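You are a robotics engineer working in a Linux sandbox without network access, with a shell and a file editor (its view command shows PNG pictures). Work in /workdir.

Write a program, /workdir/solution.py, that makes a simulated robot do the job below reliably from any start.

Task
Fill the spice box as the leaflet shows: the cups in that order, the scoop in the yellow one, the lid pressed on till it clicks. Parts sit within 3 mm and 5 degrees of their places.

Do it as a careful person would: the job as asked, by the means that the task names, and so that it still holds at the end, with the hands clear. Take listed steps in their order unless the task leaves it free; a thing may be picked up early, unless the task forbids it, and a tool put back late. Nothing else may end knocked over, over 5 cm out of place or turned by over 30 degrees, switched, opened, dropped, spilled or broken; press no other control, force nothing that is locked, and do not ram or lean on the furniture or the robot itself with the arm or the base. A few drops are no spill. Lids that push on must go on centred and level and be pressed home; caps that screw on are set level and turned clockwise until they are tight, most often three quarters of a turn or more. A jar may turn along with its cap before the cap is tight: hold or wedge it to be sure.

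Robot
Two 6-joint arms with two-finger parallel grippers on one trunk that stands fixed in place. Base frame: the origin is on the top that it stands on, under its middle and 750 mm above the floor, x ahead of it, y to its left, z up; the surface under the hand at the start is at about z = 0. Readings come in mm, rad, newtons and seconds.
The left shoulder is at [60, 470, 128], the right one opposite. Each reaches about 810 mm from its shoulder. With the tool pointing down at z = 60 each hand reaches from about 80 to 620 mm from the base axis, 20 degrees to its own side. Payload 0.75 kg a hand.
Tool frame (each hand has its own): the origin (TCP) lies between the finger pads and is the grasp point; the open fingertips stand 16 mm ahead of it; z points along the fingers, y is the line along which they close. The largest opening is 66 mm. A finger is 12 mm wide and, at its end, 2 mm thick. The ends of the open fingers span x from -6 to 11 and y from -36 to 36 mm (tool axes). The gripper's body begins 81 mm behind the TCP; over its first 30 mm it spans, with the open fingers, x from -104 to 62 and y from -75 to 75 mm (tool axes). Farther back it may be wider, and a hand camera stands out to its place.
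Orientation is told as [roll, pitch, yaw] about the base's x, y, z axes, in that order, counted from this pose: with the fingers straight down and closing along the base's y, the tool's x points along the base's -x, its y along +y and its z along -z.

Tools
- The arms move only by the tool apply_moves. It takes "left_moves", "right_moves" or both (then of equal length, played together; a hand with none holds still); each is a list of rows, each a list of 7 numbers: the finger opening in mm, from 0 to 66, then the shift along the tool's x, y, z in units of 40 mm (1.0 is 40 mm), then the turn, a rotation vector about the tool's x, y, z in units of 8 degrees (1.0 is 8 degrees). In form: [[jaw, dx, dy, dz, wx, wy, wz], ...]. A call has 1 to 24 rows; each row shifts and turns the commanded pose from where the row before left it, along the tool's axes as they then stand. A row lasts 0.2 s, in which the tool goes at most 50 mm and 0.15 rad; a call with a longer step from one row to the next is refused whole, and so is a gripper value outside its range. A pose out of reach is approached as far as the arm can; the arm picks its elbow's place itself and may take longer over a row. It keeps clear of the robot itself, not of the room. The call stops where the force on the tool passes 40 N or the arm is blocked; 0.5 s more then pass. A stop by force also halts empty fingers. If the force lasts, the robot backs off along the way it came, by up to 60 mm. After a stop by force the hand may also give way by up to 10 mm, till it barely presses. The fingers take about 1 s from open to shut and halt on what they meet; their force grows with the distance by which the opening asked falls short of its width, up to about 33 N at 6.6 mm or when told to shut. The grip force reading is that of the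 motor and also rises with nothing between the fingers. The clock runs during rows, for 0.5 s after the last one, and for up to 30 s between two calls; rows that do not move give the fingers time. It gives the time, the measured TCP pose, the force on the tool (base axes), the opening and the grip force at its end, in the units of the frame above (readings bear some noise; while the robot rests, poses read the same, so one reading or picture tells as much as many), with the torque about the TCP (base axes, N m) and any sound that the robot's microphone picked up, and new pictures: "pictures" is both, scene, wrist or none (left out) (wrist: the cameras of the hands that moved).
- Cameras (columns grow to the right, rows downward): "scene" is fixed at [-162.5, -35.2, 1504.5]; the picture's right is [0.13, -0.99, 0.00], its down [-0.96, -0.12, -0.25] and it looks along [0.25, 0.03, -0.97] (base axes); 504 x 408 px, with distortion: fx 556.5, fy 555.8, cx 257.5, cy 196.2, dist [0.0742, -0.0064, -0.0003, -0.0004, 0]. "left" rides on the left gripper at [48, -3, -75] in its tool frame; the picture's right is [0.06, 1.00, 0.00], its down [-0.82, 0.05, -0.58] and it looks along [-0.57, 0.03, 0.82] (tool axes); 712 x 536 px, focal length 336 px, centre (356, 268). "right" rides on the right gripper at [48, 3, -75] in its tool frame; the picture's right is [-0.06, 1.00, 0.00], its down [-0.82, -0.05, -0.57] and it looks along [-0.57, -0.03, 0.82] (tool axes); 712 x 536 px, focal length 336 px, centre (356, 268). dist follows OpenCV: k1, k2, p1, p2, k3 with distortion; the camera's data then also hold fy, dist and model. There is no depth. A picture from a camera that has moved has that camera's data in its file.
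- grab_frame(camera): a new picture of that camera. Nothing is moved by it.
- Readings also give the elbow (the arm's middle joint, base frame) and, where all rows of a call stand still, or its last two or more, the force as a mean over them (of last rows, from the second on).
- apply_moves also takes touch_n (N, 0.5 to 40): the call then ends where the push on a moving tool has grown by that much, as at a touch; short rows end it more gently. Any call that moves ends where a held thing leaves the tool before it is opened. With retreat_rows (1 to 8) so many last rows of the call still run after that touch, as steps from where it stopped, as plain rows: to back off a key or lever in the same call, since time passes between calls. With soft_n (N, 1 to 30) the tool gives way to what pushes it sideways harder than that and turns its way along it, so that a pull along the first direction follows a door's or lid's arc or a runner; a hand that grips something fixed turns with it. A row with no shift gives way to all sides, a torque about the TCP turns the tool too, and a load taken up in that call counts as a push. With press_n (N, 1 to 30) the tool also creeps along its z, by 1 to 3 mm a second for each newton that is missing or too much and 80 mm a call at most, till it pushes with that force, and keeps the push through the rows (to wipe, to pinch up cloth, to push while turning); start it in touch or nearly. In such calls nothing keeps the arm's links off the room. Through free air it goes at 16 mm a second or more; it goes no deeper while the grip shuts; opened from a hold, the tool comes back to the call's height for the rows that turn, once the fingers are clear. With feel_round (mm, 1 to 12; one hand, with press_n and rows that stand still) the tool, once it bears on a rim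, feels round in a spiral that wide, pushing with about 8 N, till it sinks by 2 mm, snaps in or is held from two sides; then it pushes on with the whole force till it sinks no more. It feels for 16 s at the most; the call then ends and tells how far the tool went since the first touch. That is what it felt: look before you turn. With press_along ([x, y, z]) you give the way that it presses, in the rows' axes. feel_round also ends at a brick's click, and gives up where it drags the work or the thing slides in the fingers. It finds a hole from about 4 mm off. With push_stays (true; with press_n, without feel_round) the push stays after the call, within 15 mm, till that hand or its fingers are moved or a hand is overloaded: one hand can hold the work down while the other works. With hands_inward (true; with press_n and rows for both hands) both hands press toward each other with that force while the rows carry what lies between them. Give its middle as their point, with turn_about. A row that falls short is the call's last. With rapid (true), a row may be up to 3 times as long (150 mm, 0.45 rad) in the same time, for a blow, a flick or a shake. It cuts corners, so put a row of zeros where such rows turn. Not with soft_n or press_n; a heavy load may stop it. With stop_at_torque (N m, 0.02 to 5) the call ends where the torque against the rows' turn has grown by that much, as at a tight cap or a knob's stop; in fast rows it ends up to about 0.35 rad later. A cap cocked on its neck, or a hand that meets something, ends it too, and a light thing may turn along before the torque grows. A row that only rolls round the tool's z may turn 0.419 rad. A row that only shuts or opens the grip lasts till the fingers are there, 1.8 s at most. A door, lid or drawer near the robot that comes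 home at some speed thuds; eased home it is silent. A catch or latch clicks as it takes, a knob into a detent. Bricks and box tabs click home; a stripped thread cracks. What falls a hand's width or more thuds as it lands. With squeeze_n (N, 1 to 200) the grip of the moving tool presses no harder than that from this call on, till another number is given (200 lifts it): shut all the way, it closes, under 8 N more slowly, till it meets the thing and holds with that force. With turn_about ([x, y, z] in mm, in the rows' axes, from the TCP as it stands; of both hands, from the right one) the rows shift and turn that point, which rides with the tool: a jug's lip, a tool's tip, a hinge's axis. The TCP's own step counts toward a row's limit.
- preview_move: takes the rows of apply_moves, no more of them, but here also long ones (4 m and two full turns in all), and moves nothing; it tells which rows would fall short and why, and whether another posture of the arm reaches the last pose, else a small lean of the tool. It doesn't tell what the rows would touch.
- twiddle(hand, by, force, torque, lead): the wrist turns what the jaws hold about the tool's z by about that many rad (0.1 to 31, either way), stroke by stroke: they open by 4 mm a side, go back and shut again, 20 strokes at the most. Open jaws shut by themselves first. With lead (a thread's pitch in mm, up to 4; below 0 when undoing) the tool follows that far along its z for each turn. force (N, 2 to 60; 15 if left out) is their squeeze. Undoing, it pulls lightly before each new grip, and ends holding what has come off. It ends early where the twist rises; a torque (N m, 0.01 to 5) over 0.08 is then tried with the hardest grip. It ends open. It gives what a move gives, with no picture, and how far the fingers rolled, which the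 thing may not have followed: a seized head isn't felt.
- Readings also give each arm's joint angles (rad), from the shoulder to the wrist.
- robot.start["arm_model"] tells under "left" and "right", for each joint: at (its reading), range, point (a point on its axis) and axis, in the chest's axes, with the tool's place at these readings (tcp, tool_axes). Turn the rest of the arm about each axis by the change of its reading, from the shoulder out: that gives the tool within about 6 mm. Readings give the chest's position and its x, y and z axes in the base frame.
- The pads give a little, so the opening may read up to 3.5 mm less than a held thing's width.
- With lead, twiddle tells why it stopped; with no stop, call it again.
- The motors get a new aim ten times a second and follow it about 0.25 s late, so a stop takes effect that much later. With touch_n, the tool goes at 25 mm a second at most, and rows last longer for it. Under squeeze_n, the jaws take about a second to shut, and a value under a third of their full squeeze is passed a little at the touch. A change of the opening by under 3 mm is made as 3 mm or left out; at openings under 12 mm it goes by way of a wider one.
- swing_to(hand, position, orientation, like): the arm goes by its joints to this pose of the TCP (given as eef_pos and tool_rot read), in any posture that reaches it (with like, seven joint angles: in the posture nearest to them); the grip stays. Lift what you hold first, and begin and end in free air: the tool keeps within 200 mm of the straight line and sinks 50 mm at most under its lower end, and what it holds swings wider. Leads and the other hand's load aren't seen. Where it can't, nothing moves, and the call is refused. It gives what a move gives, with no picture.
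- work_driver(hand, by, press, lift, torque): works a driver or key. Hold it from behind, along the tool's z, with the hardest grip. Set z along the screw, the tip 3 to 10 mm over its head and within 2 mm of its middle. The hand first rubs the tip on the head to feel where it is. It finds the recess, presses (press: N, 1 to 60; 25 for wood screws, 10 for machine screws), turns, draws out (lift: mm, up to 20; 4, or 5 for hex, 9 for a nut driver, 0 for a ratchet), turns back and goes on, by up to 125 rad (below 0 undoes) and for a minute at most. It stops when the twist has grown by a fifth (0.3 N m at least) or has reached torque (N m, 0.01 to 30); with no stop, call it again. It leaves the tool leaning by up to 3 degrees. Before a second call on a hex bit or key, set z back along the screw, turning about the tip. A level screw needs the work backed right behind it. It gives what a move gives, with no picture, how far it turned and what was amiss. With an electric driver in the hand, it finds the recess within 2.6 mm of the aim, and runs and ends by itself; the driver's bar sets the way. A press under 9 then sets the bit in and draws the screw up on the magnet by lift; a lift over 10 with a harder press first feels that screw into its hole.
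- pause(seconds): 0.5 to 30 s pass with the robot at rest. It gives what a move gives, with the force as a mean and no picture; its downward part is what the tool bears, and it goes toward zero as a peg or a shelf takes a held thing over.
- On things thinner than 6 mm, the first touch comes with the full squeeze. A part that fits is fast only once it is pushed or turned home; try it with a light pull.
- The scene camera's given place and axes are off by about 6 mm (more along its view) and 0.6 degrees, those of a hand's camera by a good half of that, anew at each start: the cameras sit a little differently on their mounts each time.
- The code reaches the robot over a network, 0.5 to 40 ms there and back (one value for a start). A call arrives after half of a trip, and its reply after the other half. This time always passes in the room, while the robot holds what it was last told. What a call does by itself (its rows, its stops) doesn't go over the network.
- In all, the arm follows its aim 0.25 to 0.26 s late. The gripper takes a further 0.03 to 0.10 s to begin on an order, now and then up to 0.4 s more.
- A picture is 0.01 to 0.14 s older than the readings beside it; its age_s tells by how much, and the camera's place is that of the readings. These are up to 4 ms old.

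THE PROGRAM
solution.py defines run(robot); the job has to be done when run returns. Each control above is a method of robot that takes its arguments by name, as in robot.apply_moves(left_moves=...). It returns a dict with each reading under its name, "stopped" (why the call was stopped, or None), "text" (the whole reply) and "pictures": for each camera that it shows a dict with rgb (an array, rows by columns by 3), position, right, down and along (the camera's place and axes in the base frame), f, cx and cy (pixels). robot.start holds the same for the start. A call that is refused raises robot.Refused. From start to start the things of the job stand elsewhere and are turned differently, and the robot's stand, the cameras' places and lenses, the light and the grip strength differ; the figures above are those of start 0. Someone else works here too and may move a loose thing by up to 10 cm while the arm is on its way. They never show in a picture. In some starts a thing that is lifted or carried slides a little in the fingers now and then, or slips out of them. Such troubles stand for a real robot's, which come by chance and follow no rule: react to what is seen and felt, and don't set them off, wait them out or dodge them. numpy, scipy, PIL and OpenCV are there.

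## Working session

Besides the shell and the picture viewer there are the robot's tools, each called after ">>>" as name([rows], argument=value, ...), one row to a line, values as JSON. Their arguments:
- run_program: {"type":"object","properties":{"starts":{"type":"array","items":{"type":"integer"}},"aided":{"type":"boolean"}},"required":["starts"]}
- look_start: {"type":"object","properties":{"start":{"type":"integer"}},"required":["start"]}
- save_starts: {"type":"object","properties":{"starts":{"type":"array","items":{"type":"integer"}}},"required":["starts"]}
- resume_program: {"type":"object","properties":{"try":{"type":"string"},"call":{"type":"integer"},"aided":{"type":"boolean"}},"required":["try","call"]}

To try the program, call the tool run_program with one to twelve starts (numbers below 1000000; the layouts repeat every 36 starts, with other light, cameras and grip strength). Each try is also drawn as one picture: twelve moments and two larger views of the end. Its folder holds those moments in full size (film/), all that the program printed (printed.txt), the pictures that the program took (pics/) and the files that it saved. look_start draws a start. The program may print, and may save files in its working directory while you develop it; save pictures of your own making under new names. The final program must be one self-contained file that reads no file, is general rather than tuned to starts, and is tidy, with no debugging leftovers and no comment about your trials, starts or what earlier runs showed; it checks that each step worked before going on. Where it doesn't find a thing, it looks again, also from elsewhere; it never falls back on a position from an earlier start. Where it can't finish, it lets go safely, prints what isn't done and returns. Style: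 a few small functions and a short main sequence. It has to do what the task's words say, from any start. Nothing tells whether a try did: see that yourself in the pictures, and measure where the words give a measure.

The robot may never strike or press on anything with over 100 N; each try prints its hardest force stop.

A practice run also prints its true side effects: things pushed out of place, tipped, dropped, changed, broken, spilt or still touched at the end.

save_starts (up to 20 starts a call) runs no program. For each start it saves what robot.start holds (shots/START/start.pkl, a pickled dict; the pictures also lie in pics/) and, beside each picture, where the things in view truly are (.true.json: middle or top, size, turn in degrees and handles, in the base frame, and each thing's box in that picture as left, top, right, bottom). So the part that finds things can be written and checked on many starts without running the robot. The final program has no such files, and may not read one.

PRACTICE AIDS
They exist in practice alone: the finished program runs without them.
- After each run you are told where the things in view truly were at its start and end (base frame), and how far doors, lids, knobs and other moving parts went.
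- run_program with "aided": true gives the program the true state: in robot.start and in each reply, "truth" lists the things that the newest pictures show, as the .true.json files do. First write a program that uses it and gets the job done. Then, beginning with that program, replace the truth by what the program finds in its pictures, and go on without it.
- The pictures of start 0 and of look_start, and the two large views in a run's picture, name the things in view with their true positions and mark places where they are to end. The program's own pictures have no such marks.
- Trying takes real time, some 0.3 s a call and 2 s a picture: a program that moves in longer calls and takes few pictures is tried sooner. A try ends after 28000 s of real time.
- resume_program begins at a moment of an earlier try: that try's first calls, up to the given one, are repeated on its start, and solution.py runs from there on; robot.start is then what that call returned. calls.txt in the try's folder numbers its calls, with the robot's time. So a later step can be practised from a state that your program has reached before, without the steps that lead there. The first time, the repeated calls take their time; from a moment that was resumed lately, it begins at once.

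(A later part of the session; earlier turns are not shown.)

View /workdir/dev/m0.png

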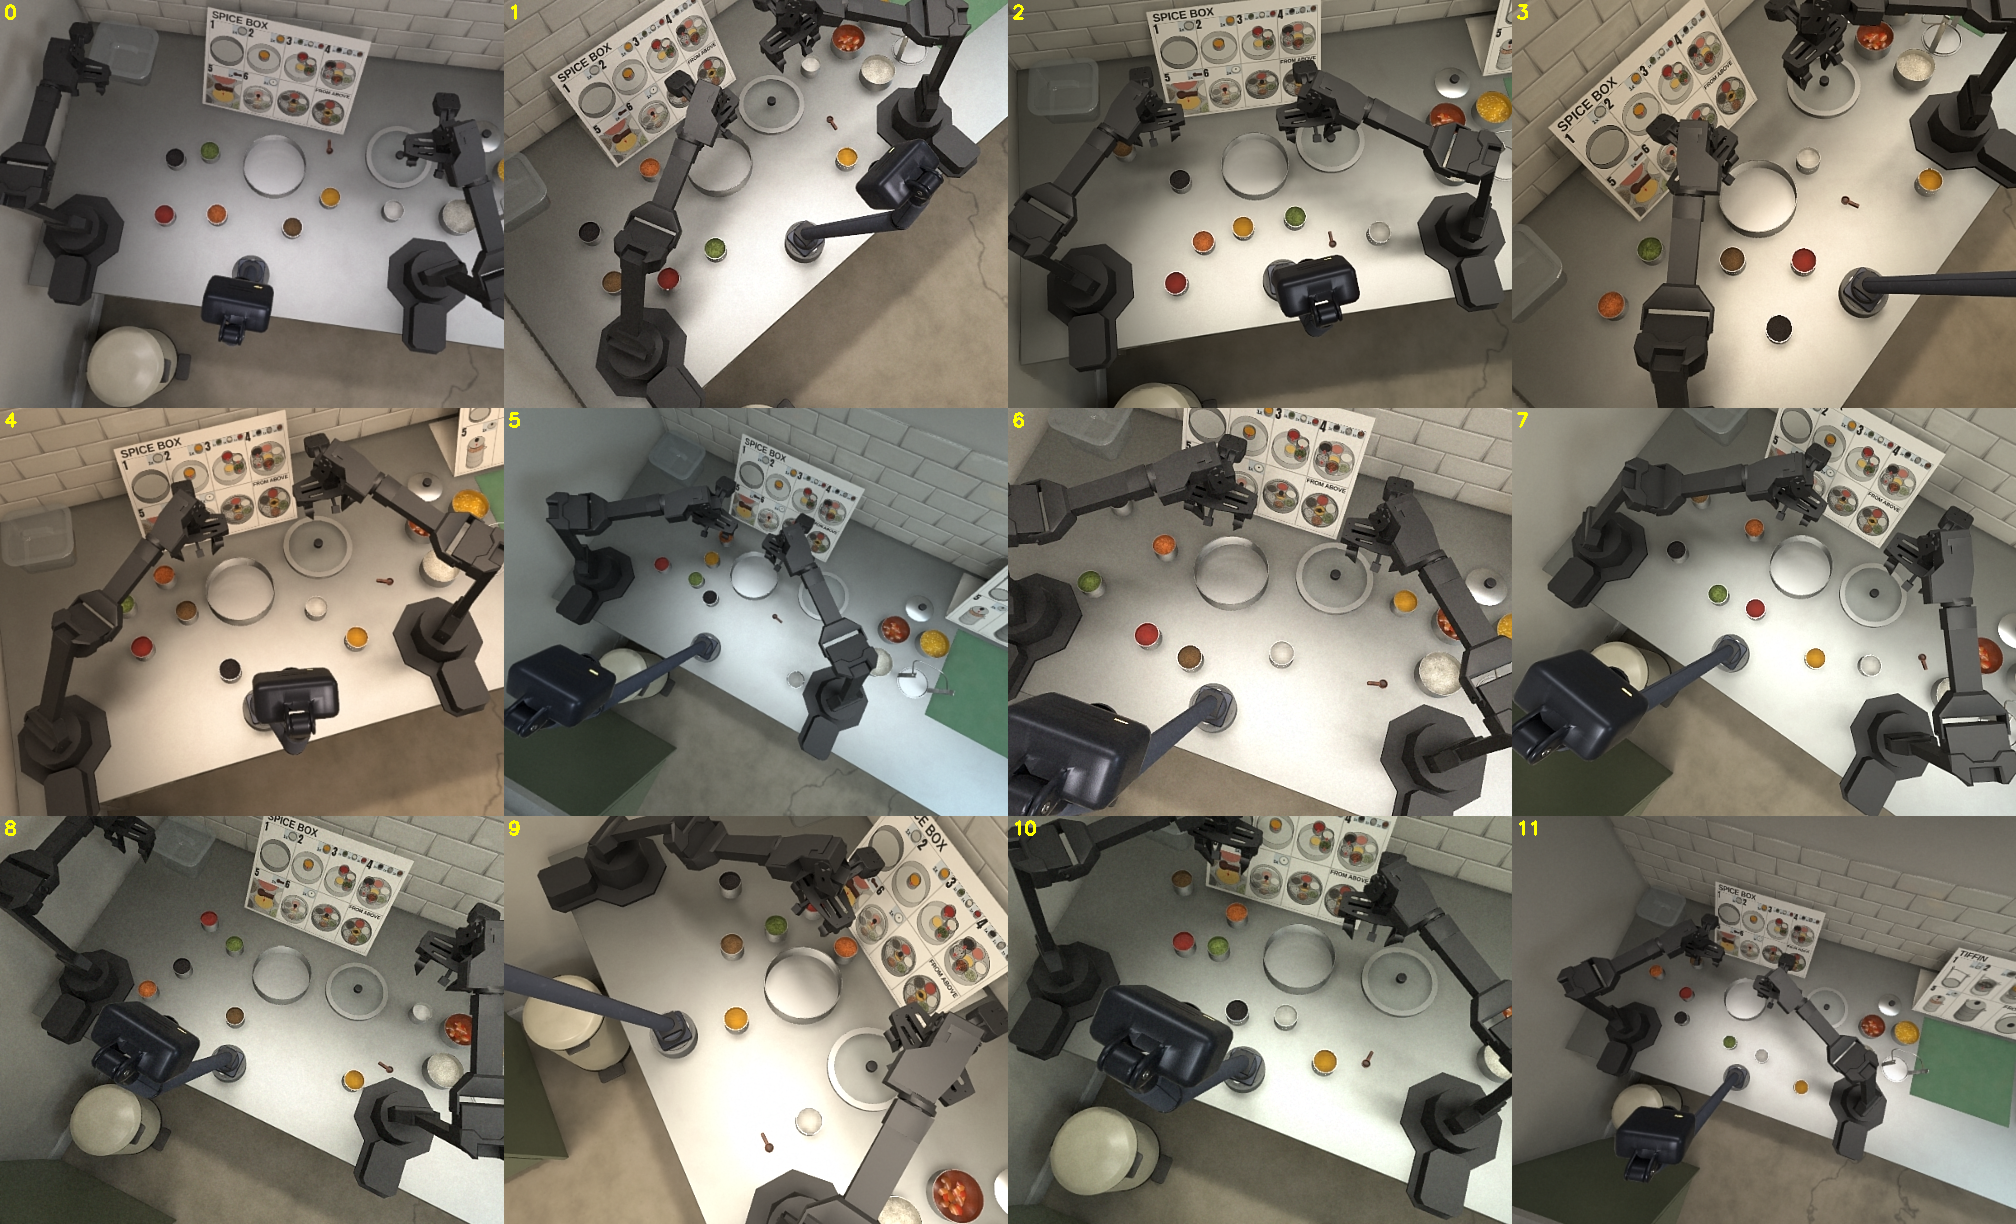

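View /workdir/dev/m1.png

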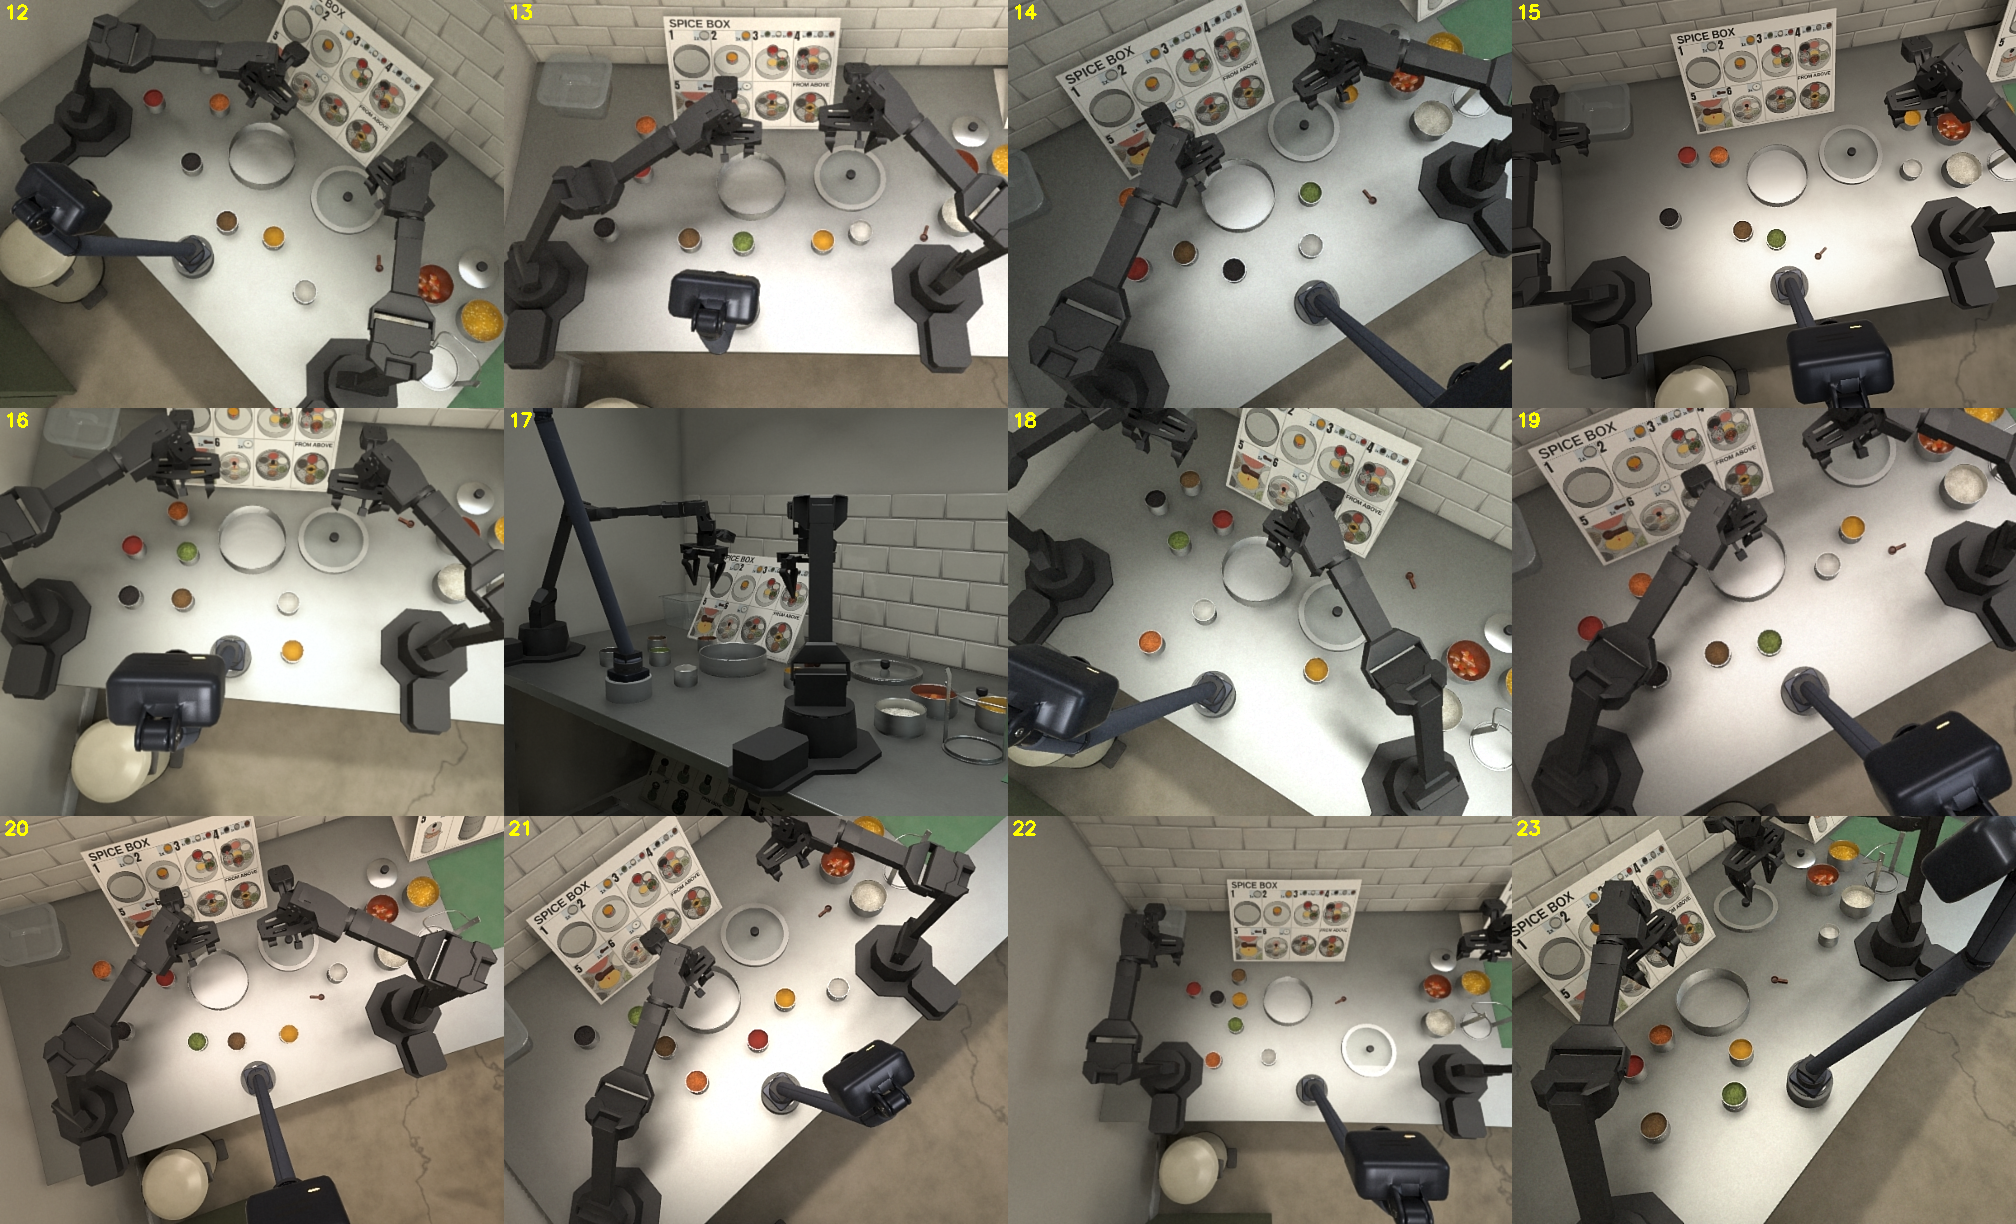

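View /workdir/dev/m2.png

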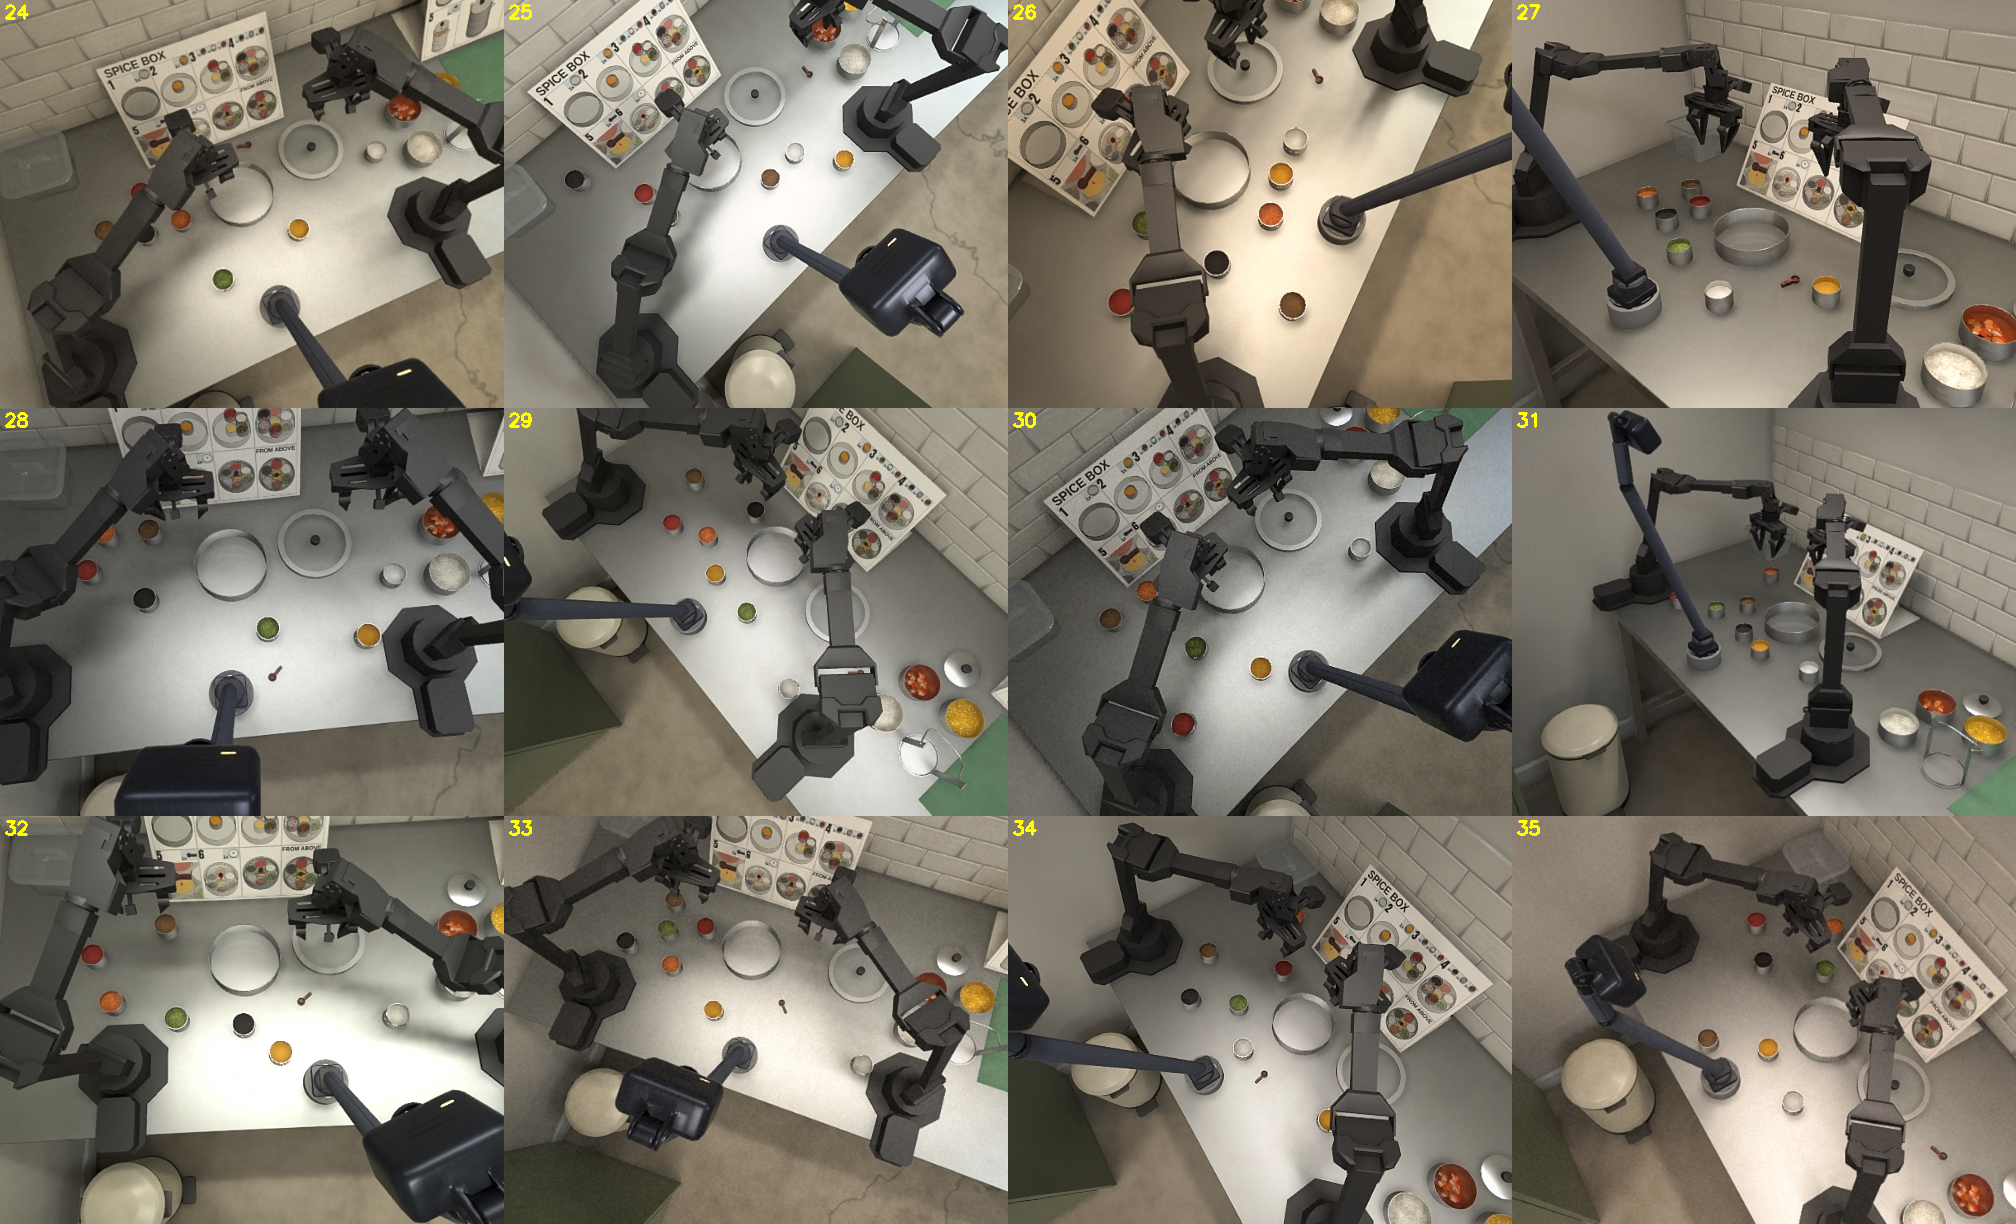

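```bash
cd /workdir; cat > dev/stats.py <<'E'
import json,pickle,numpy as np
D={}
for s in range(36):
    T=json.load(open(f'shots/{s}/pics/000_scene.true.json'))['things']
    st=pickle.load(open(f'shots/{s}/start.pkl','rb'))
    for t in T: D.setdefault(t['name'],[]).append(t['centre']+[t['yaw']]+t['size'])
    d={t['name']:t for t in T}
    print(s,' '.join(f"{n.split()[0][:4] if 'spice' not in n else n.split()[-1]}({d[n]['centre'][0]:.0f},{d[n]['centre'][1]:.0f})" for n in d if 'cup' in n or 'spice' in n), 'sc_yaw',d.get('spice scoop',{}).get('yaw'))
for n,v in D.items():
    v=np.array(v); print(n,len(v),v.min(0),v.max(0))
for s in range(36):
    st=pickle.load(open(f'shots/{s}/start.pkl','rb'))
    print(s,st['left_eef_pos'],st['right_eef_pos'],st['pictures']['scene']['position'],st['pictures']['scene']['f'],st['pictures']['left']['f'],st['pictures']['right']['f'],st['chest position'])
E
python3 dev/stats.py
```

```text
0 turm(239,-189) chil(130,255) salt(225,-363) card(327,161) lent(150,114) must(294,253) cumi(141,-95) scoop(394,-174) lid(388,-371) sc_yaw 7.0
1 turm(96,-241) chil(148,317) salt(372,-365) card(132,183) lent(414,173) must(372,393) cumi(230,422) scoop(205,-295) lid(359,-205) box(310,25) leaflet(584,25) sc_yaw 169.0
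2 turm(146,79) chil(31,259) salt(83,-259) card(154,-56) lent(124,182) must(295,223) cumi(406,361) scoop(89,-140) lid(360,-187) box(310,25) leaflet(584,25) sc_yaw 2.0
3 turm(32,-303) chil(138,27) salt(281,-173) card(412,219) lent(390,354) must(90,173) cumi(259,124) scoop(144,-156) lid(384,-371) box(311,-25) leaflet(584,-25) sc_yaw -167.0
4 turm(106,-270) chil(226,248) salt(211,-199) card(351,270) lent(403,155) must(112,53) cumi(290,121) scoop(241,-399) lid(386,-260) box(311,-25) leaflet(584,-25) sc_yaw 66.0
5 turm(292,143) chil(188,292) salt(49,-324) card(197,155) lent(394,140) must(161,74) cumi(433,248) scoop(211,-173) lid(365,-283) box(310,-25) leaflet(584,-25) sc_yaw -102.0
6 turm(370,-330) chil(101,197) salt(160,-101) card(175,372) lent(320,250) must(397,404) cumi(84,88) scoop(172,-323) lid(385,-160) box(310,75) leaflet(584,75) sc_yaw 105.0
7 turm(115,-197) chil(137,12) salt(179,-327) card(115,121) lent(331,148) must(154,292) cumi(327,338) scoop(272,-443) lid(357,-236) box(311,-25) leaflet(586,28) sc_yaw -132.0
8 turm(102,-331) chil(384,256) salt(368,-438) card(338,146) lent(96,310) must(204,254) cumi(130,43) scoop(182,-403) lid(363,-249) sc_yaw 78.0
9 turm(137,-33) chil(434,146) salt(176,-301) card(324,133) lent(442,8) must(279,293) cumi(209,136) scoop(78,-298) lid(352,-261) box(310,-25) leaflet(584,-25) sc_yaw 90.0
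10 turm(82,-168) chil(245,257) salt(153,-47) card(265,172) lent(369,165) must(124,65) cumi(410,334) scoop(130,-262) lid(347,-276) leaflet(539,76) box(311,-25) sc_yaw -9.0
11 turm(43,-247) chil(256,316) salt(108,-66) card(120,73) lent(308,472) must(152,294) cumi(406,332) scoop(422,-99) lid(384,-256) box(310,75) leaflet(584,75) sc_yaw 22.0
12 turm(174,-104) chil(215,393) salt(133,-251) card(402,385) lent(333,262) must(163,186) cumi(119,5) scoop(319,-329) lid(386,-160) box(310,75) leaflet(584,75) sc_yaw 43.0
13 turm(160,-202) chil(349,259) salt(186,-295) card(155,-7) lent(476,257) must(188,331) cumi(162,124) scoop(191,-457) lid(342,-278) box(311,-25) leaflet(584,-25) sc_yaw -20.0
14 turm(398,-348) chil(275,312) salt(116,-59) card(225,-126) lent(432,252) must(159,124) cumi(252,202) scoop(147,-252) lid(385,-210) box(310,25) leaflet(584,25) sc_yaw 6.0
15 turm(411,-443) chil(413,219) salt(258,-405) card(128,11) lent(397,130) must(240,291) cumi(168,97) scoop(71,-103) lid(342,-251) box(310,-25) sc_yaw -54.0
16 turm(25,-148) chil(262,278) salt(146,-131) card(257,138) lent(368,175) must(129,266) cumi(133,135) scoop(400,-427) lid(333,-237) box(310,-25) leaflet(564,-10) sc_yaw 64.0
17 turm(297,-240) salt(137,-34) card(203,141) lent(377,141) must(115,235) cumi(283,252) scoop(459,-176) lid(528,-350) leaflet(529,88) box(310,-25) sc_yaw 138.0
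18 turm(167,-171) chil(382,223) salt(153,127) card(274,284) lent(25,189) must(342,402) cumi(437,360) scoop(493,-261) lid(318,-145) box(310,75) leaflet(584,75) sc_yaw -132.0
19 turm(263,-269) chil(330,334) salt(215,-178) card(125,16) lent(367,201) must(179,257) cumi(156,125) scoop(180,-342) lid(434,-383) box(311,-25) leaflet(541,43) sc_yaw -94.0
20 turm(95,-124) chil(361,172) salt(224,-318) card(153,136) lent(437,338) must(248,331) cumi(120,27) scoop(176,-242) lid(365,-212) box(310,25) leaflet(584,25) sc_yaw 70.0
21 turm(171,-174) chil(138,-48) salt(99,-295) card(387,134) lent(161,134) must(436,264) cumi(280,135) scoop(289,-436) lid(366,-245) box(311,-25) leaflet(584,-25) sc_yaw 89.0
22 turm(311,247) chil(350,412) salt(107,142) card(218,259) lent(95,329) must(317,328) cumi(405,253) scoop(320,-120) lid(139,-203) sc_yaw 118.0
23 turm(165,39) chil(321,222) salt(219,-385) card(105,129) lent(331,127) must(332,317) cumi(186,281) scoop(234,-188) lid(472,-332) box(310,-25) leaflet(559,15) sc_yaw -150.0
24 turm(158,-126) chil(418,223) salt(276,-420) card(115,105) lent(303,150) must(304,247) cumi(353,339) scoop(449,-90) lid(361,-260) box(311,-25) leaflet(584,-25) sc_yaw 76.0
25 turm(41,-298) chil(365,173) salt(155,-214) card(272,168) must(527,282) cumi(150,-109) scoop(313,-429) lid(366,-259) box(310,-25) leaflet(584,-25) sc_yaw -8.0
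26 turm(163,-33) chil(323,364) salt(172,-125) card(370,202) lent(141,62) must(192,208) cumi(13,214) scoop(206,-316) lid(370,-251) box(310,25) leaflet(584,25) sc_yaw -39.0
27 turm(263,-269) chil(323,166) salt(116,-115) card(163,59) lent(266,307) must(229,183) cumi(370,252) scoop(256,-184) lid(424,-365) box(311,-25) leaflet(575,-19) sc_yaw 160.0
28 turm(100,-328) chil(326,322) salt(242,-415) card(139,-97) lent(420,279) must(241,186) cumi(418,169) scoop(36,-105) lid(353,-239) box(310,-25) leaflet(587,-9) sc_yaw -46.0
29 turm(138,47) chil(141,253) salt(84,-335) card(133,-100) lent(196,155) must(357,124) cumi(287,331) scoop(255,-426) lid(336,-265) box(310,-25) leaflet(584,-25) sc_yaw 138.0
30 turm(87,81) chil(119,304) salt(134,-330) card(236,162) lent(433,154) must(265,347) cumi(438,267) scoop(415,-435) lid(333,-259) box(311,-25) leaflet(584,-25) sc_yaw -14.0
31 turm(144,-81) chil(90,313) salt(194,-245) card(158,182) lent(444,261) must(157,21) cumi(258,145) scoop(113,-348) lid(366,-233) box(310,-25) leaflet(584,-25) sc_yaw -16.0
32 turm(73,99) chil(334,546) salt(149,-182) card(165,343) lent(213,497) must(143,184) cumi(410,370) scoop(208,31) lid(360,-40) box(310,175) leaflet(584,175) sc_yaw -50.0
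33 turm(98,116) chil(331,229) salt(87,-333) card(285,335) lent(184,281) must(207,433) cumi(381,349) scoop(179,-71) lid(353,-253) box(310,75) leaflet(584,75) sc_yaw -138.0
34 turm(207,-279) chil(362,148) salt(126,4) card(187,126) lent(505,288) must(80,221) cumi(203,329) scoop(127,-86) lid(383,-242) box(311,-25) leaflet(588,-32) sc_yaw -170.0
35 turm(147,5) chil(326,373) salt(126,-151) card(408,130) lent(510,236) must(273,244) cumi(23,112) scoop(368,-436) lid(373,-245) box(310,-25) leaflet(584,-25) sc_yaw 105.0
turmeric cup 36 [  25. -443.   20. -178.   56.   56.   40.] [411. 247.  20. 180.  56.  56.  40.]
chilli cup 35 [  31.  -48.   20. -178.   56.   56.   40.] [434. 546.  20. 179.  56.  56.  40.]
salt cup 36 [  49. -438.   20. -170.   56.   56.   40.] [372. 142.  20. 173.  56.  56.  40.]
cardamom cup 36 [ 105. -126.   20. -175.   56.   56.   40.] [412. 385.  20. 170.  56.  56.  40.]
lentil cup 35 [  25.    8.   20. -172.   56.   56.   40.] [510. 497.  20. 177.  56.  56.  40.]
mustard cup 36 [  80.   21.   20. -165.   56.   56.   40.] [527. 433.  20. 179.  56.  56.  40.]
cumin cup 36 [  13. -109.   20. -179.   56.   56.   40.] [438. 422.  20. 171.  56.  56.  40.]
spice scoop 36 [  36. -457.    5. -170.   44.   20.   10.] [493.  31.   5. 169.  44.  20.  10.]
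spice box lid 36 [ 139. -383.   18. -170.  185.  185.   36.] [528. -40.  18. 180. 185. 185.  36.]
pan lid 19 [570. 435. 106. -94. 176. 162.  18.] [570. 635. 106. -94. 176. 162.  18.]
clear tub 14 [570. 435.  50. -94. 176. 162. 100.] [570. 535.  50. -94. 176. 162. 100.]
rice tin 28 [ 231. -540.   23.  -90.   96.   96.   46.] [ 231. -340.   23.  -90.   96.   96.   46.]
stew tin 25 [ 361. -550.   23.  -90.   96.   96.   46.] [ 361. -350.   23.  -90.   96.   96.   46.]
tiffin carrier 6 [ 237. -680.   70.  -90.  113.  117.  140.] [ 237. -580.   70.  -90.  113.  117.  140.]
spice box 33 [310. -25.  23. -90. 178. 178.  46.] [311. 175.  23. -90. 178. 178.  46.]
spice box leaflet 32 [529. -32. 133. -93. 420. 193. 265.] [588. 175. 133. -88. 420. 193. 265.]
tiffin lid 8 [ 483. -605.   18.  -90.   96.   96.   35.] [ 483. -505.   18.  -90.   96.   96.   35.]
dal tin 5 [ 376. -680.   23.  -90.   96.   96.   46.] [ 376. -580.   23.  -90.   96.   96.   46.]
0 [395.6, 469.8, 204.8] [266.5, -365.4, 335.6] [-162.5  -35.2 1504.5] 556.5 336.4 336.4 [0.0, 0.1, 128.2]
1 [284.4, 59.1, 262.9] [294.0, -198.3, 304.1] [-223.   339.  1382.7] 556.5 336.4 336.4 [0.0, -0.1, 128.1]
2 [336.3, 249.3, 215.3] [275.2, -91.8, 259.4] [-226.6   86.5 1388.5] 556.5 336.4 336.4 [0.1, -0.2, 127.9]
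3 [348.5, 65.8, 212.9] [343.2, -239.9, 243.1] [   6.9  309.6 1128.5] 520.4 336.4 336.4 [0.2, -0.1, 128.1]
4 [349.8, 55.8, 213.0] [341.5, -240.9, 269.5] [-247.4   54.5 1348.3] 556.5 336.4 336.4 [0.2, 0.1, 128.1]
5 [332.9, 121.3, 213.9] [331.3, -124.2, 214.0] [   4.  -219.6 1095.8] 305.7 336.4 336.4 [0.1, 0.0, 128.0]
6 [339.2, 102.5, 213.7] [352.5, -225.4, 215.2] [ -89.8 -142.5 1062. ] 475.0 336.4 336.4 [-0.2, -0.0, 127.9]
7 [351.1, 49.8, 213.3] [331.4, -255.4, 282.3] [  -8.7 -149.3 1071.9] 383.2 336.4 336.4 [-0.2, 0.1, 127.9]
8 [395.3, 469.8, 204.6] [309.6, -368.5, 329.2] [-175.  -154.7 1099. ] 393.8 336.4 336.4 [-0.1, 0.0, 127.9]
9 [353.7, 27.0, 213.4] [330.9, -312.9, 278.7] [  45.8 -347.9 1030.1] 467.0 336.4 336.4 [-0.1, 0.1, 128.0]
10 [378.2, 179.2, 214.6] [314.9, -161.5, 215.0] [-193.  -118.5 1055.6] 453.9 336.4 336.4 [0.0, -0.0, 127.8]
11 [356.1, 220.3, 215.6] [282.3, -67.4, 247.0] [  -7.5 -129.9 1160.1] 285.3 336.4 336.4 [-0.1, 0.0, 128.1]
12 [339.9, 100.5, 214.1] [367.7, -253.3, 215.3] [-117.6 -330.6 1342.6] 546.3 336.4 336.4 [0.1, 0.1, 127.9]
13 [288.7, 30.7, 259.3] [273.1, -226.3, 320.2] [-265.2  -61.3 1334.7] 556.5 336.4 336.4 [-0.1, -0.0, 128.1]
14 [337.4, 108.5, 214.3] [354.8, -222.1, 215.5] [  35.   122.5 1065.1] 436.1 336.4 336.4 [-0.0, -0.0, 127.8]
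15 [395.9, 469.6, 204.8] [282.4, -309.3, 334.0] [ -61.4   58.5 1145.6] 411.7 336.4 336.4 [-0.1, -0.1, 127.9]
16 [336.7, 111.6, 214.8] [329.2, -258.4, 216.3] [-142.5  -83.1 1104.8] 443.0 336.4 336.4 [0.2, -0.0, 128.1]
17 [336.0, 113.0, 214.4] [364.4, -205.9, 215.0] [-714.  -990.6  429.8] 556.5 336.4 336.4 [-0.1, -0.0, 127.9]
18 [311.3, 280.3, 334.5] [287.0, -40.6, 248.2] [ -85.6 -197.6 1105.1] 475.6 336.4 336.4 [-0.1, -0.1, 128.2]
19 [290.0, 8.8, 213.4] [340.2, -243.4, 270.4] [ -23.2  105.3 1133.4] 528.2 336.4 336.4 [0.1, 0.1, 128.1]
20 [349.6, 57.9, 212.9] [309.0, -172.7, 243.0] [  62.6   -1.3 1075.1] 364.8 336.4 336.4 [0.1, 0.1, 127.9]
21 [289.8, 18.8, 213.8] [341.8, -325.7, 284.5] [-117.2  181.3 1384.2] 556.5 336.4 336.4 [0.1, 0.1, 128.0]
22 [356.6, 451.2, 243.0] [395.6, -470.2, 204.5] [ -68.6  149.8 1104.3] 315.0 336.4 336.4 [0.1, -0.1, 127.9]
23 [345.9, 76.7, 214.2] [302.1, -185.4, 280.2] [-190.6  383.1  947.4] 449.2 336.4 336.4 [-0.1, -0.2, 128.1]
24 [283.4, 63.6, 269.7] [328.5, -259.0, 285.0] [ -16.2   62.6 1047.9] 389.4 336.4 336.4 [-0.0, -0.1, 128.0]
25 [290.1, 0.2, 212.3] [291.5, -388.3, 270.5] [ -12.4   87.3 1099. ] 386.0 336.4 336.4 [0.2, 0.0, 127.9]
26 [338.2, 106.9, 214.2] [321.0, -150.6, 246.2] [-1.0000e-01  3.7870e+02  1.0883e+03] 519.0 336.4 336.4 [-0.0, 0.1, 127.9]
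27 [337.1, 109.7, 214.4] [342.0, -241.7, 245.8] [-374.3 -688.4  692.1] 500.3 336.4 336.4 [0.1, -0.0, 127.9]
28 [350.0, 56.7, 237.2] [301.4, -290.3, 302.1] [ -77.2  -58.7 1034.7] 436.1 336.4 336.4 [-0.1, -0.0, 127.9]
29 [343.1, 90.7, 235.9] [322.5, -146.4, 214.4] [   5.4 -297.3 1049.6] 363.8 336.4 336.4 [0.1, 0.2, 128.0]
30 [280.4, 75.5, 268.5] [321.4, -149.8, 269.5] [ -18.5  165.8 1117.8] 435.8 336.4 336.4 [-0.0, 0.1, 128.2]
31 [329.5, 130.9, 214.9] [301.5, -186.0, 284.5] [ -624.4 -1150.   1025.3] 556.5 336.4 336.4 [-0.0, 0.1, 128.1]
32 [300.6, 352.9, 327.1] [289.9, 9.8, 212.4] [ -97.6  166.2 1060.2] 442.0 336.4 336.4 [0.1, 0.0, 128.1]
33 [285.7, 210.1, 310.0] [337.4, -106.0, 214.3] [ -98.   -90.4 1118.2] 382.8 336.4 336.4 [0.1, -0.0, 128.1]
34 [327.7, 135.0, 214.3] [341.1, -95.7, 247.3] [   7.6 -289.7 1016.3] 363.9 336.4 336.4 [0.1, -0.1, 127.9]
35 [327.3, 136.5, 251.9] [328.8, -131.8, 214.3] [-128.3 -467.1 1382.8] 556.5 336.4 336.4 [-0.1, -0.1, 128.1]
```

View /workdir/runs/002_start1/pics/000_left.png

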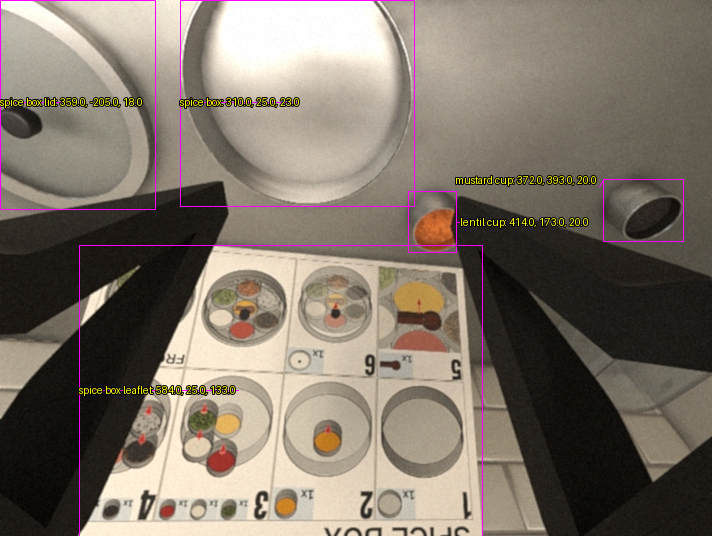

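```bash
cd /workdir; cat > dev/lib0.py <<'E'
import numpy as np, pickle, os, time
from scipy.spatial.transform import Rotation as Rot
R0=np.diag([-1.,1,-1])
def rot(rpy): return Rot.from_euler('xyz',rpy).as_matrix()@R0
def rpy(R): return Rot.from_matrix(R@R0.T).as_euler('xyz')
LOG=[]
class Bot:
    def __init__(s,robot):
        s.r=robot; s.last=robot.start; s.cmd={}; s.jaw={}
        for h in('left','right'):
            s.cmd[h]=s.pose(h); s.jaw[h]=66
        LOG.append(('start',robot.start))
    def pose(s,h): return np.array(s.last[h+'_eef_pos']),rot(s.last[h+'_tool_rot'])
    def go(s,h,p,R,jaw=None,step=30,astep=0.12,pic=None,tag='',still=0,**kw):
        p=np.array(p,float); p0,Ra=s.cmd[h]
        if jaw is not None: s.jaw[h]=jaw
        rv=Rot.from_matrix(Ra.T@R).as_rotvec()
        n=int(max(1,np.ceil(np.linalg.norm(p-p0)/step),np.ceil(np.linalg.norm(rv)/astep)))
        rows=[];Rc=Ra
        for i in range(n):
            rows.append([s.jaw[h],*(Rc.T@(p-p0)/n/40),*(np.degrees(rv/n)/8)])
            Rc=Rc@Rot.from_rotvec(rv/n).as_matrix()
        rows+= [[s.jaw[h],0,0,0,0,0,0]]*still
        rows=[[float(x) for x in r] for r in rows]
        while rows:
            a=dict(kw); a[h+'_moves']=rows[:24]; rows=rows[24:]
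            if pic and not rows: a['pictures']=pic
            s.last=s.r.apply_moves(**a)
            if s.last['stopped']: print('STOP',s.last['stopped']); break
        s.cmd[h]=(p,R)
        q,Q=s.pose(h)
        print(tag,h,'cmd',p.round(1),'err',(q-p).round(1),np.degrees(Rot.from_matrix(Q@R.T).as_rotvec()).round(2),'F',s.last[h+'_force'],'gap',s.last[h+'_finger_gap'],s.last[h+'_grasp_force'])
        LOG.append((tag,dict(s.last,cmd=(p,R),hand=h)))
        return s.last
def save():
    pickle.dump(LOG,open('log.pkl','wb'))
E
cat > dev/e1.py <<'E'
def run(robot):
    print(os.getcwd(), os.path.exists('/workdir/dev'), os.cpu_count())
    b=Bot(robot)
    T={t['name']:np.array(t['centre']) for t in robot.start['truth']}
    print(T)
    print(dir(robot))
    r=b.go('right',[300,-350,250],rot([0,0,0]))
    print(r['text'])
    b.go('left',[330,25,200],rot([0,-0.45,0]),pic='wrist',tag='leaf')
    b.go('left',[380,120,200],rot([0,-0.45,0]),pic='wrist',tag='leaf')
    b.go('left',[380,-70,200],rot([0,-0.45,0]),pic='wrist',tag='leaf')
    b.go('left',[400,-70,130],rot([0,-0.45,0]),pic='wrist',tag='leaf')
    b.go('left',[400,130,130],rot([0,-0.45,0]),pic='wrist',tag='leaf')
    b.go('left',[300,25,130],rot([0,0,0]),pic='wrist',tag='box')
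    b.go('left',[300,25,130],rot([0,0,0]),tag='same')
    b.go('left',[300,25,130],rot([0,0,0]),tag='same')
    c=T['cardamom cup']
    b.go('left',c+[0,0,80],rot([0,0,0]),pic='wrist',tag='cup')
    b.go('left',c+[-15,0,50],rot([0,0,0]),pic='wrist',tag='cup')
    c=T['spice scoop']
    b.go('right',c+[0,0,80],rot([0,0,0]),pic='wrist',tag='scoop')
    b.go('right',c+[0,0,35],rot([0,0,0]),pic='wrist',tag='scoop')
    b.go('right',c+[0,0,35],rot([0,0,1.5]),pic='wrist',tag='scoop')
    b.go('right',c+[0,0,120],rot([0,0,0]),tag='scoop')
    c=T['spice box lid']
    b.go('right',c+[0,0,100],rot([0,0,0]),pic='wrist',tag='lid')
    b.go('right',c+[-40,0,50],rot([0,0,0]),pic='wrist',tag='lid')
    save()
E
cat dev/lib0.py dev/e1.py > solution.py
```

```text
(no output)
```

>>> run_program(starts=[1], aided=true)

```text
start 1: the program ran to its end; ended at 28 s after 17 calls; force stops 0; side effects: none; picture: runs/004_start1/film.png
truly, at the start (base frame, mm): turmeric cup middle [96.0, -241.0, 20.0], turned -155.0 degrees; chilli cup middle [148.0, 317.0, 20.0], turned 1.0 degrees; salt cup middle [372.0, -365.0, 20.0], turned 90.0 degrees; cardamom cup middle [132.0, 183.0, 20.0], turned 6.0 degrees; lentil cup middle [414.0, 173.0, 20.0], turned 117.0 degrees; mustard cup middle [372.0, 393.0, 20.0], turned 96.0 degrees; cumin cup middle [230.0, 422.0, 20.0], turned 95.0 degrees; spice scoop middle [205.0, -295.0, 5.0], turned 169.0 degrees; spice box lid middle [359.0, -205.0, 18.0], turned -102.0 degrees; spice box middle [310.0, 25.0, 23.0], turned -90.0 degrees; spice box leaflet middle [584.0, 25.0, 133.0], turned -90.0 degrees; rice tin middle [231.0, -490.0, 23.0], turned -90.0 degrees; stew tin middle [361.0, -500.0, 23.0], turned -90.0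 degrees
truly, at the end (base frame, mm): turmeric cup middle [96.0, -241.0, 20.0], turned -155.0 degrees; chilli cup middle [148.0, 317.0, 20.0], turned 1.0 degrees; salt cup middle [372.0, -365.0, 20.0], turned 90.0 degrees; cardamom cup middle [132.0, 183.0, 20.0], turned 6.0 degrees; lentil cup middle [414.0, 173.0, 20.0], turned 117.0 degrees; mustard cup middle [372.0, 393.0, 20.0], turned 96.0 degrees; cumin cup middle [230.0, 422.0, 20.0], turned 95.0 degrees; spice scoop middle [205.0, -295.0, 5.0], turned 169.0 degrees; spice box lid middle [359.0, -205.0, 18.0], turned -102.0 degrees; spice box middle [310.0, 25.0, 23.0], turned -90.0 degrees; stew tin middle [361.0, -500.0, 23.0], turned -90.0 degrees; rice tin middle [231.0, -490.0, 23.0], turned -90.0 degrees; spice box leaflet middle [584.0, 25.0, 133.0], turned -90.0 degrees; tiffin lid middle [483.0, -555.0, 18.0], turned -90.0 degrees; dal tin middle [376.0, -630.0, 23.0], turned -90.0 degrees; tiffin carrier middle [237.0, -630.0, 70.0], turned -90.0 degrees
rr [ 0.9  3.5 -2.1] [-0.23  0.69  0.  ] F [5.9, 3.5, 4.3] gap 66.0 0.1
t: 1.8
left_eef_pos: [284.6, 58.5, 261.0]
left_tool_rot: [0.012, 0.007, -0.001]
left_force: [4.1, -6.8, 4.7]
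left_wrist_torque: [0.2, 0.14, -0.01]
left_finger_gap: 66.0
left_grasp_force: 0.1
left_joint angles: [1.072, 0.456, 0.0, 0.812, 0.0, 1.888, 1.07]
left_elbow: [148.9, 306.6, 371.1]
right_eef_pos: [300.9, -346.5, 247.9]
right_tool_rot: [-0.004, 0.012, 0.0]
right_force: [5.9, 3.5, 4.3]
right_wrist_torque: [-0.17, 0.18, -0.03]
right_finger_gap: 66.0
right_grasp_force: 0.1
right_joint angles: [0.471, -0.283, 0.0, 1.805, 0.003, 1.632, 0.471]
right_elbow: [36.1, -481.9, 433.2]
right joints allow a turn about the tool's z of: [2.443, -3.491]
chest position: [0.0, -0.1, 128.1]
chest axes: [[1.0, 0.0, 0.0], [0.0, 1.0, 0.0], [0.0, 0.0, 1.0]]
leaf left cmd [330.  25. 200.] err [ 1.4  0.4 -2.4] [ 0.47  0.8  -0.01] F [5.1, -10.5, 4.2] gap 66.0 0.0
leaf left cmd [380. 120. 200.] err [ 0.5 -2.9 -7.3] [0.62 0.57 0.18] F [7.3, -12.2, 2.4] gap 66.0 0.0
leaf left cmd [380. -70. 200.] err [ 0.4 41.8  3.3] [-0.46 -0.    0.18] F [-3.4, 8.9, -2.3] gap 66.0 0.1
leaf left cmd [400. -70. 130.] err [ -1.3  39.3 -16.6] [ 1.66  0.79 -0.13] F [11.0, -22.8, 2.7] gap 66.0 0.0
leaf left cmd [400. 130. 130.] err [-0.7 37.9 -6.7] [0.36 0.75 0.29] F [7.1, -9.5, -0.6] gap 66.0 0.1
box left cmd [300.  25. 130.] err [-0.1 42.4  4.2] [-0.4  -0.4  -0.23] F [-6.2, 11.9, -3.1] gap 66.0 0.0
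same left cmd [300.  25. 130.] err [-0.5 41.6  3.7] [-0.4  -0.23 -0.17] F [-7.8, 11.7, -3.0] gap 66.0 0.0
same left cmd [300.  25. 130.] err [-0.4 41.5  3.9] [-0.4  -0.23 -0.17] F [-7.0, 10.1, -2.7] gap 66.0 0.1
cup left cmd [132. 183. 100.] err [ 1.8 39.1 -1.2] [0.17 0.   0.  ] F [3.3, -8.8, 1.6] gap 66.0 0.0
cup left cmd [117. 183.  70.] err [ 1.8 40.   5.1] [-1.2 -0.4 -0. ] F [0.7, -1.0, 4.7] gap 66.0 0.1
scoop right cmd [ 205. -295.   85.] err [2.  0.9 4.4] [ 0.69 -0.52 -0.23] F [0.3, 0.4, 4.6] gap 66.0 0.0
scoop right cmd [ 205. -295.   40.] err [1.7 2.6 4.6] [ 0.69 -0.52 -0.11] F [-0.5, 1.3, 4.3] gap 66.0 0.1
scoop right cmd [ 205. -295.   40.] err [0.6 1.6 1.8] [ 0.49 -0.44 -0.12] F [-0.2, 0.1, 3.1] gap 66.0 0.0
scoop right cmd [ 205. -295.  125.] err [-1.4 -0.6 -6.4] [-0.52  0.51  0.23] F [0.5, 0.2, -6.4] gap 66.0 0.1
lid right cmd [ 359. -205.  118.] err [-1.9 -1.3  1. ] [ 0.23 -0.23  0.  ] F [-7.1, -5.8, -3.5] gap 66.0 0.0
lid right cmd [ 319. -205.   68.] err [ 2.4 -1.1 -3.6] [-0.4   0.52  0.  ] F [5.1, 5.5, 0.6] gap 66.0 0.1
```

```bash
cd /workdir; ls runs/004_start1 runs/004_start1/pics | tr '\n' ' '; head -c 1500 runs/004_start1/printed.txt; cat runs/004_start1/calls.txt | cut -c1-200 | head; python3 -c "
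import pickle
L=pickle.load(open('runs/004_start1/log.pkl','rb'))
print(L[4][1]['text'][-900:]); print(L[4][1].keys())
"
```

```text
runs/004_start1: calls.txt film film.png log.pkl pics printed.txt solution.py  runs/004_start1/pics: 000_left.json 000_left.png 000_right.json 000_right.png 000_scene.json 000_scene.png 002_left.json 002_left.png 003_left.json 003_left.png 004_left.json 004_left.png 006_left.json 006_left.png 007_left.json 007_left.png 008_left.json 008_left.png 012_left.json 012_left.png 013_left.json 013_left.png 014_right.json 014_right.png 016_right.json 016_right.png 017_right.json 017_right.png 020_right.json 020_right.png 021_right.json 021_right.png /workdir/runs/004_start1 True 2
{'turmeric cup': array([  96., -241.,   20.]), 'chilli cup': array([148., 317.,  20.]), 'salt cup': array([ 372., -365.,   20.]), 'cardamom cup': array([132., 183.,  20.]), 'lentil cup': array([414., 173.,  20.]), 'mustard cup': array([372., 393.,  20.]), 'cumin cup': array([230., 422.,  20.]), 'spice scoop': array([ 205., -295.,    5.]), 'spice box lid': array([ 359., -205.,   18.]), 'spice box': array([310.,  25.,  23.]), 'spice box leaflet': array([584.,  25., 133.]), 'rice tin': array([ 231., -490.,   23.]), 'stew tin': array([ 361., -500.,   23.])}
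['Refused', '__class__', '__delattr__', '__dict__', '__dir__', '__doc__', '__eq__', '__firstlineno__', '__format__', '__ge__', '__getattr__', '__getattribute__', '__getstate__', '__gt__', '__hash__', '__init__', '__init_subclass__', '__le__', '__lt__', '__module__', '__ne__', '__new__', '__reduce__', '__reduce_ex__', '__repr__', '__setattr__', '__sizeof__', '__static_attributes__', '__str__', '__subclasshook__', '__weakref__', '_answer', '_n', 'start']
 right cmd [ 300. -350.  250.] err [ 0.9  3.5 -2.1] [-0.23  0.69  0.  ] F [5.9, 3.5, 4.3] gap 66.0 0.1
t: 1.8
left_eef_pos: [284.6, 58.5, 261.0]
left_tool_rot: [0.012, 0.007, -0.001]
left_force: [4.1, -6.8, 4.7]
left_wrist_torque: [0.2, 0.14, -0.01]
left_finger_gap: 66.0
left_grasp_force: 0.1
left_joint angles: [1.072, 0.456, 0.0, 0.812, 0.0, 1.888, 1.07]
left_elbow: [148.9, 306.6, 371.1]
right_eef_pos: [300.9, -346.5, 247.9]
right_tool_rot: [-0.01 1.8 s apply_moves
2 3.1 s apply_moves
3 4.5 s apply_moves
4 6.4 s apply_moves
5 7.5 s apply_moves
6 9.5 s apply_moves
7 11.2 s apply_moves
8 11.9 s apply_moves
9 12.7 s apply_moves
10 14.8 s apply_moves
t: 6.4
left_eef_pos: [380.4, -28.2, 203.3]
left_tool_rot: [-0.009, -0.45, 0.007]
left_force: [-3.4, 8.9, -2.3]
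left_wrist_torque: [-0.21, -0.08, -0.13]
left_finger_gap: 66.0
left_grasp_force: 0.1
left_joint angles: [1.131, 0.904, 0.0, 0.269, -0.408, 1.745, 1.018]
left_elbow: [176.0, 223.1, 267.2]
left hand out of reach, approached as far as the arm can: row 6 (row 6: the arm is stretched; short by 13.0 mm and 0.0 rad)
right_eef_pos: [300.6, -347.9, 246.9]
right_tool_rot: [-0.002, 0.012, -0.002]
right_force: [5.9, 2.9, 3.5]
right_wrist_torque: [-0.18, 0.18, -0.03]
right_finger_gap: 66.0
right_grasp_force: 0.0
right_joint angles: [0.468, -0.286, 0.0, 1.81, 0.003, 1.63, 0.468]
right_elbow: [36.1, -481.9, 433.2]
left joints allow a turn about the tool's z of: [4.014, -2.094]
chest position: [0.0, -0.1, 128.1]
chest axes: [[1.0, 0.0, 0.0], [0.0, 1.0, 0.0], [0.0, 0.0, 1.0]]
dict_keys(['stopped', 'text', 't', 'left_eef_pos', 'left_tool_rot', 'left_force', 'left_wrist_torque', 'left_finger_gap', 'left_grasp_force', 'left_joint angles', 'left_elbow', 'left hand out of reach, approached as far as the arm can', 'right_eef_pos', 'right_tool_rot', 'right_force', 'right_wrist_torque', 'right_finger_gap', 'right_grasp_force', 'right_joint angles', 'right_elbow', "left joints allow a turn about the tool's z of", 'chest position', 'chest axes', 'truth', 'pictures', 'cmd', 'hand'])
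```

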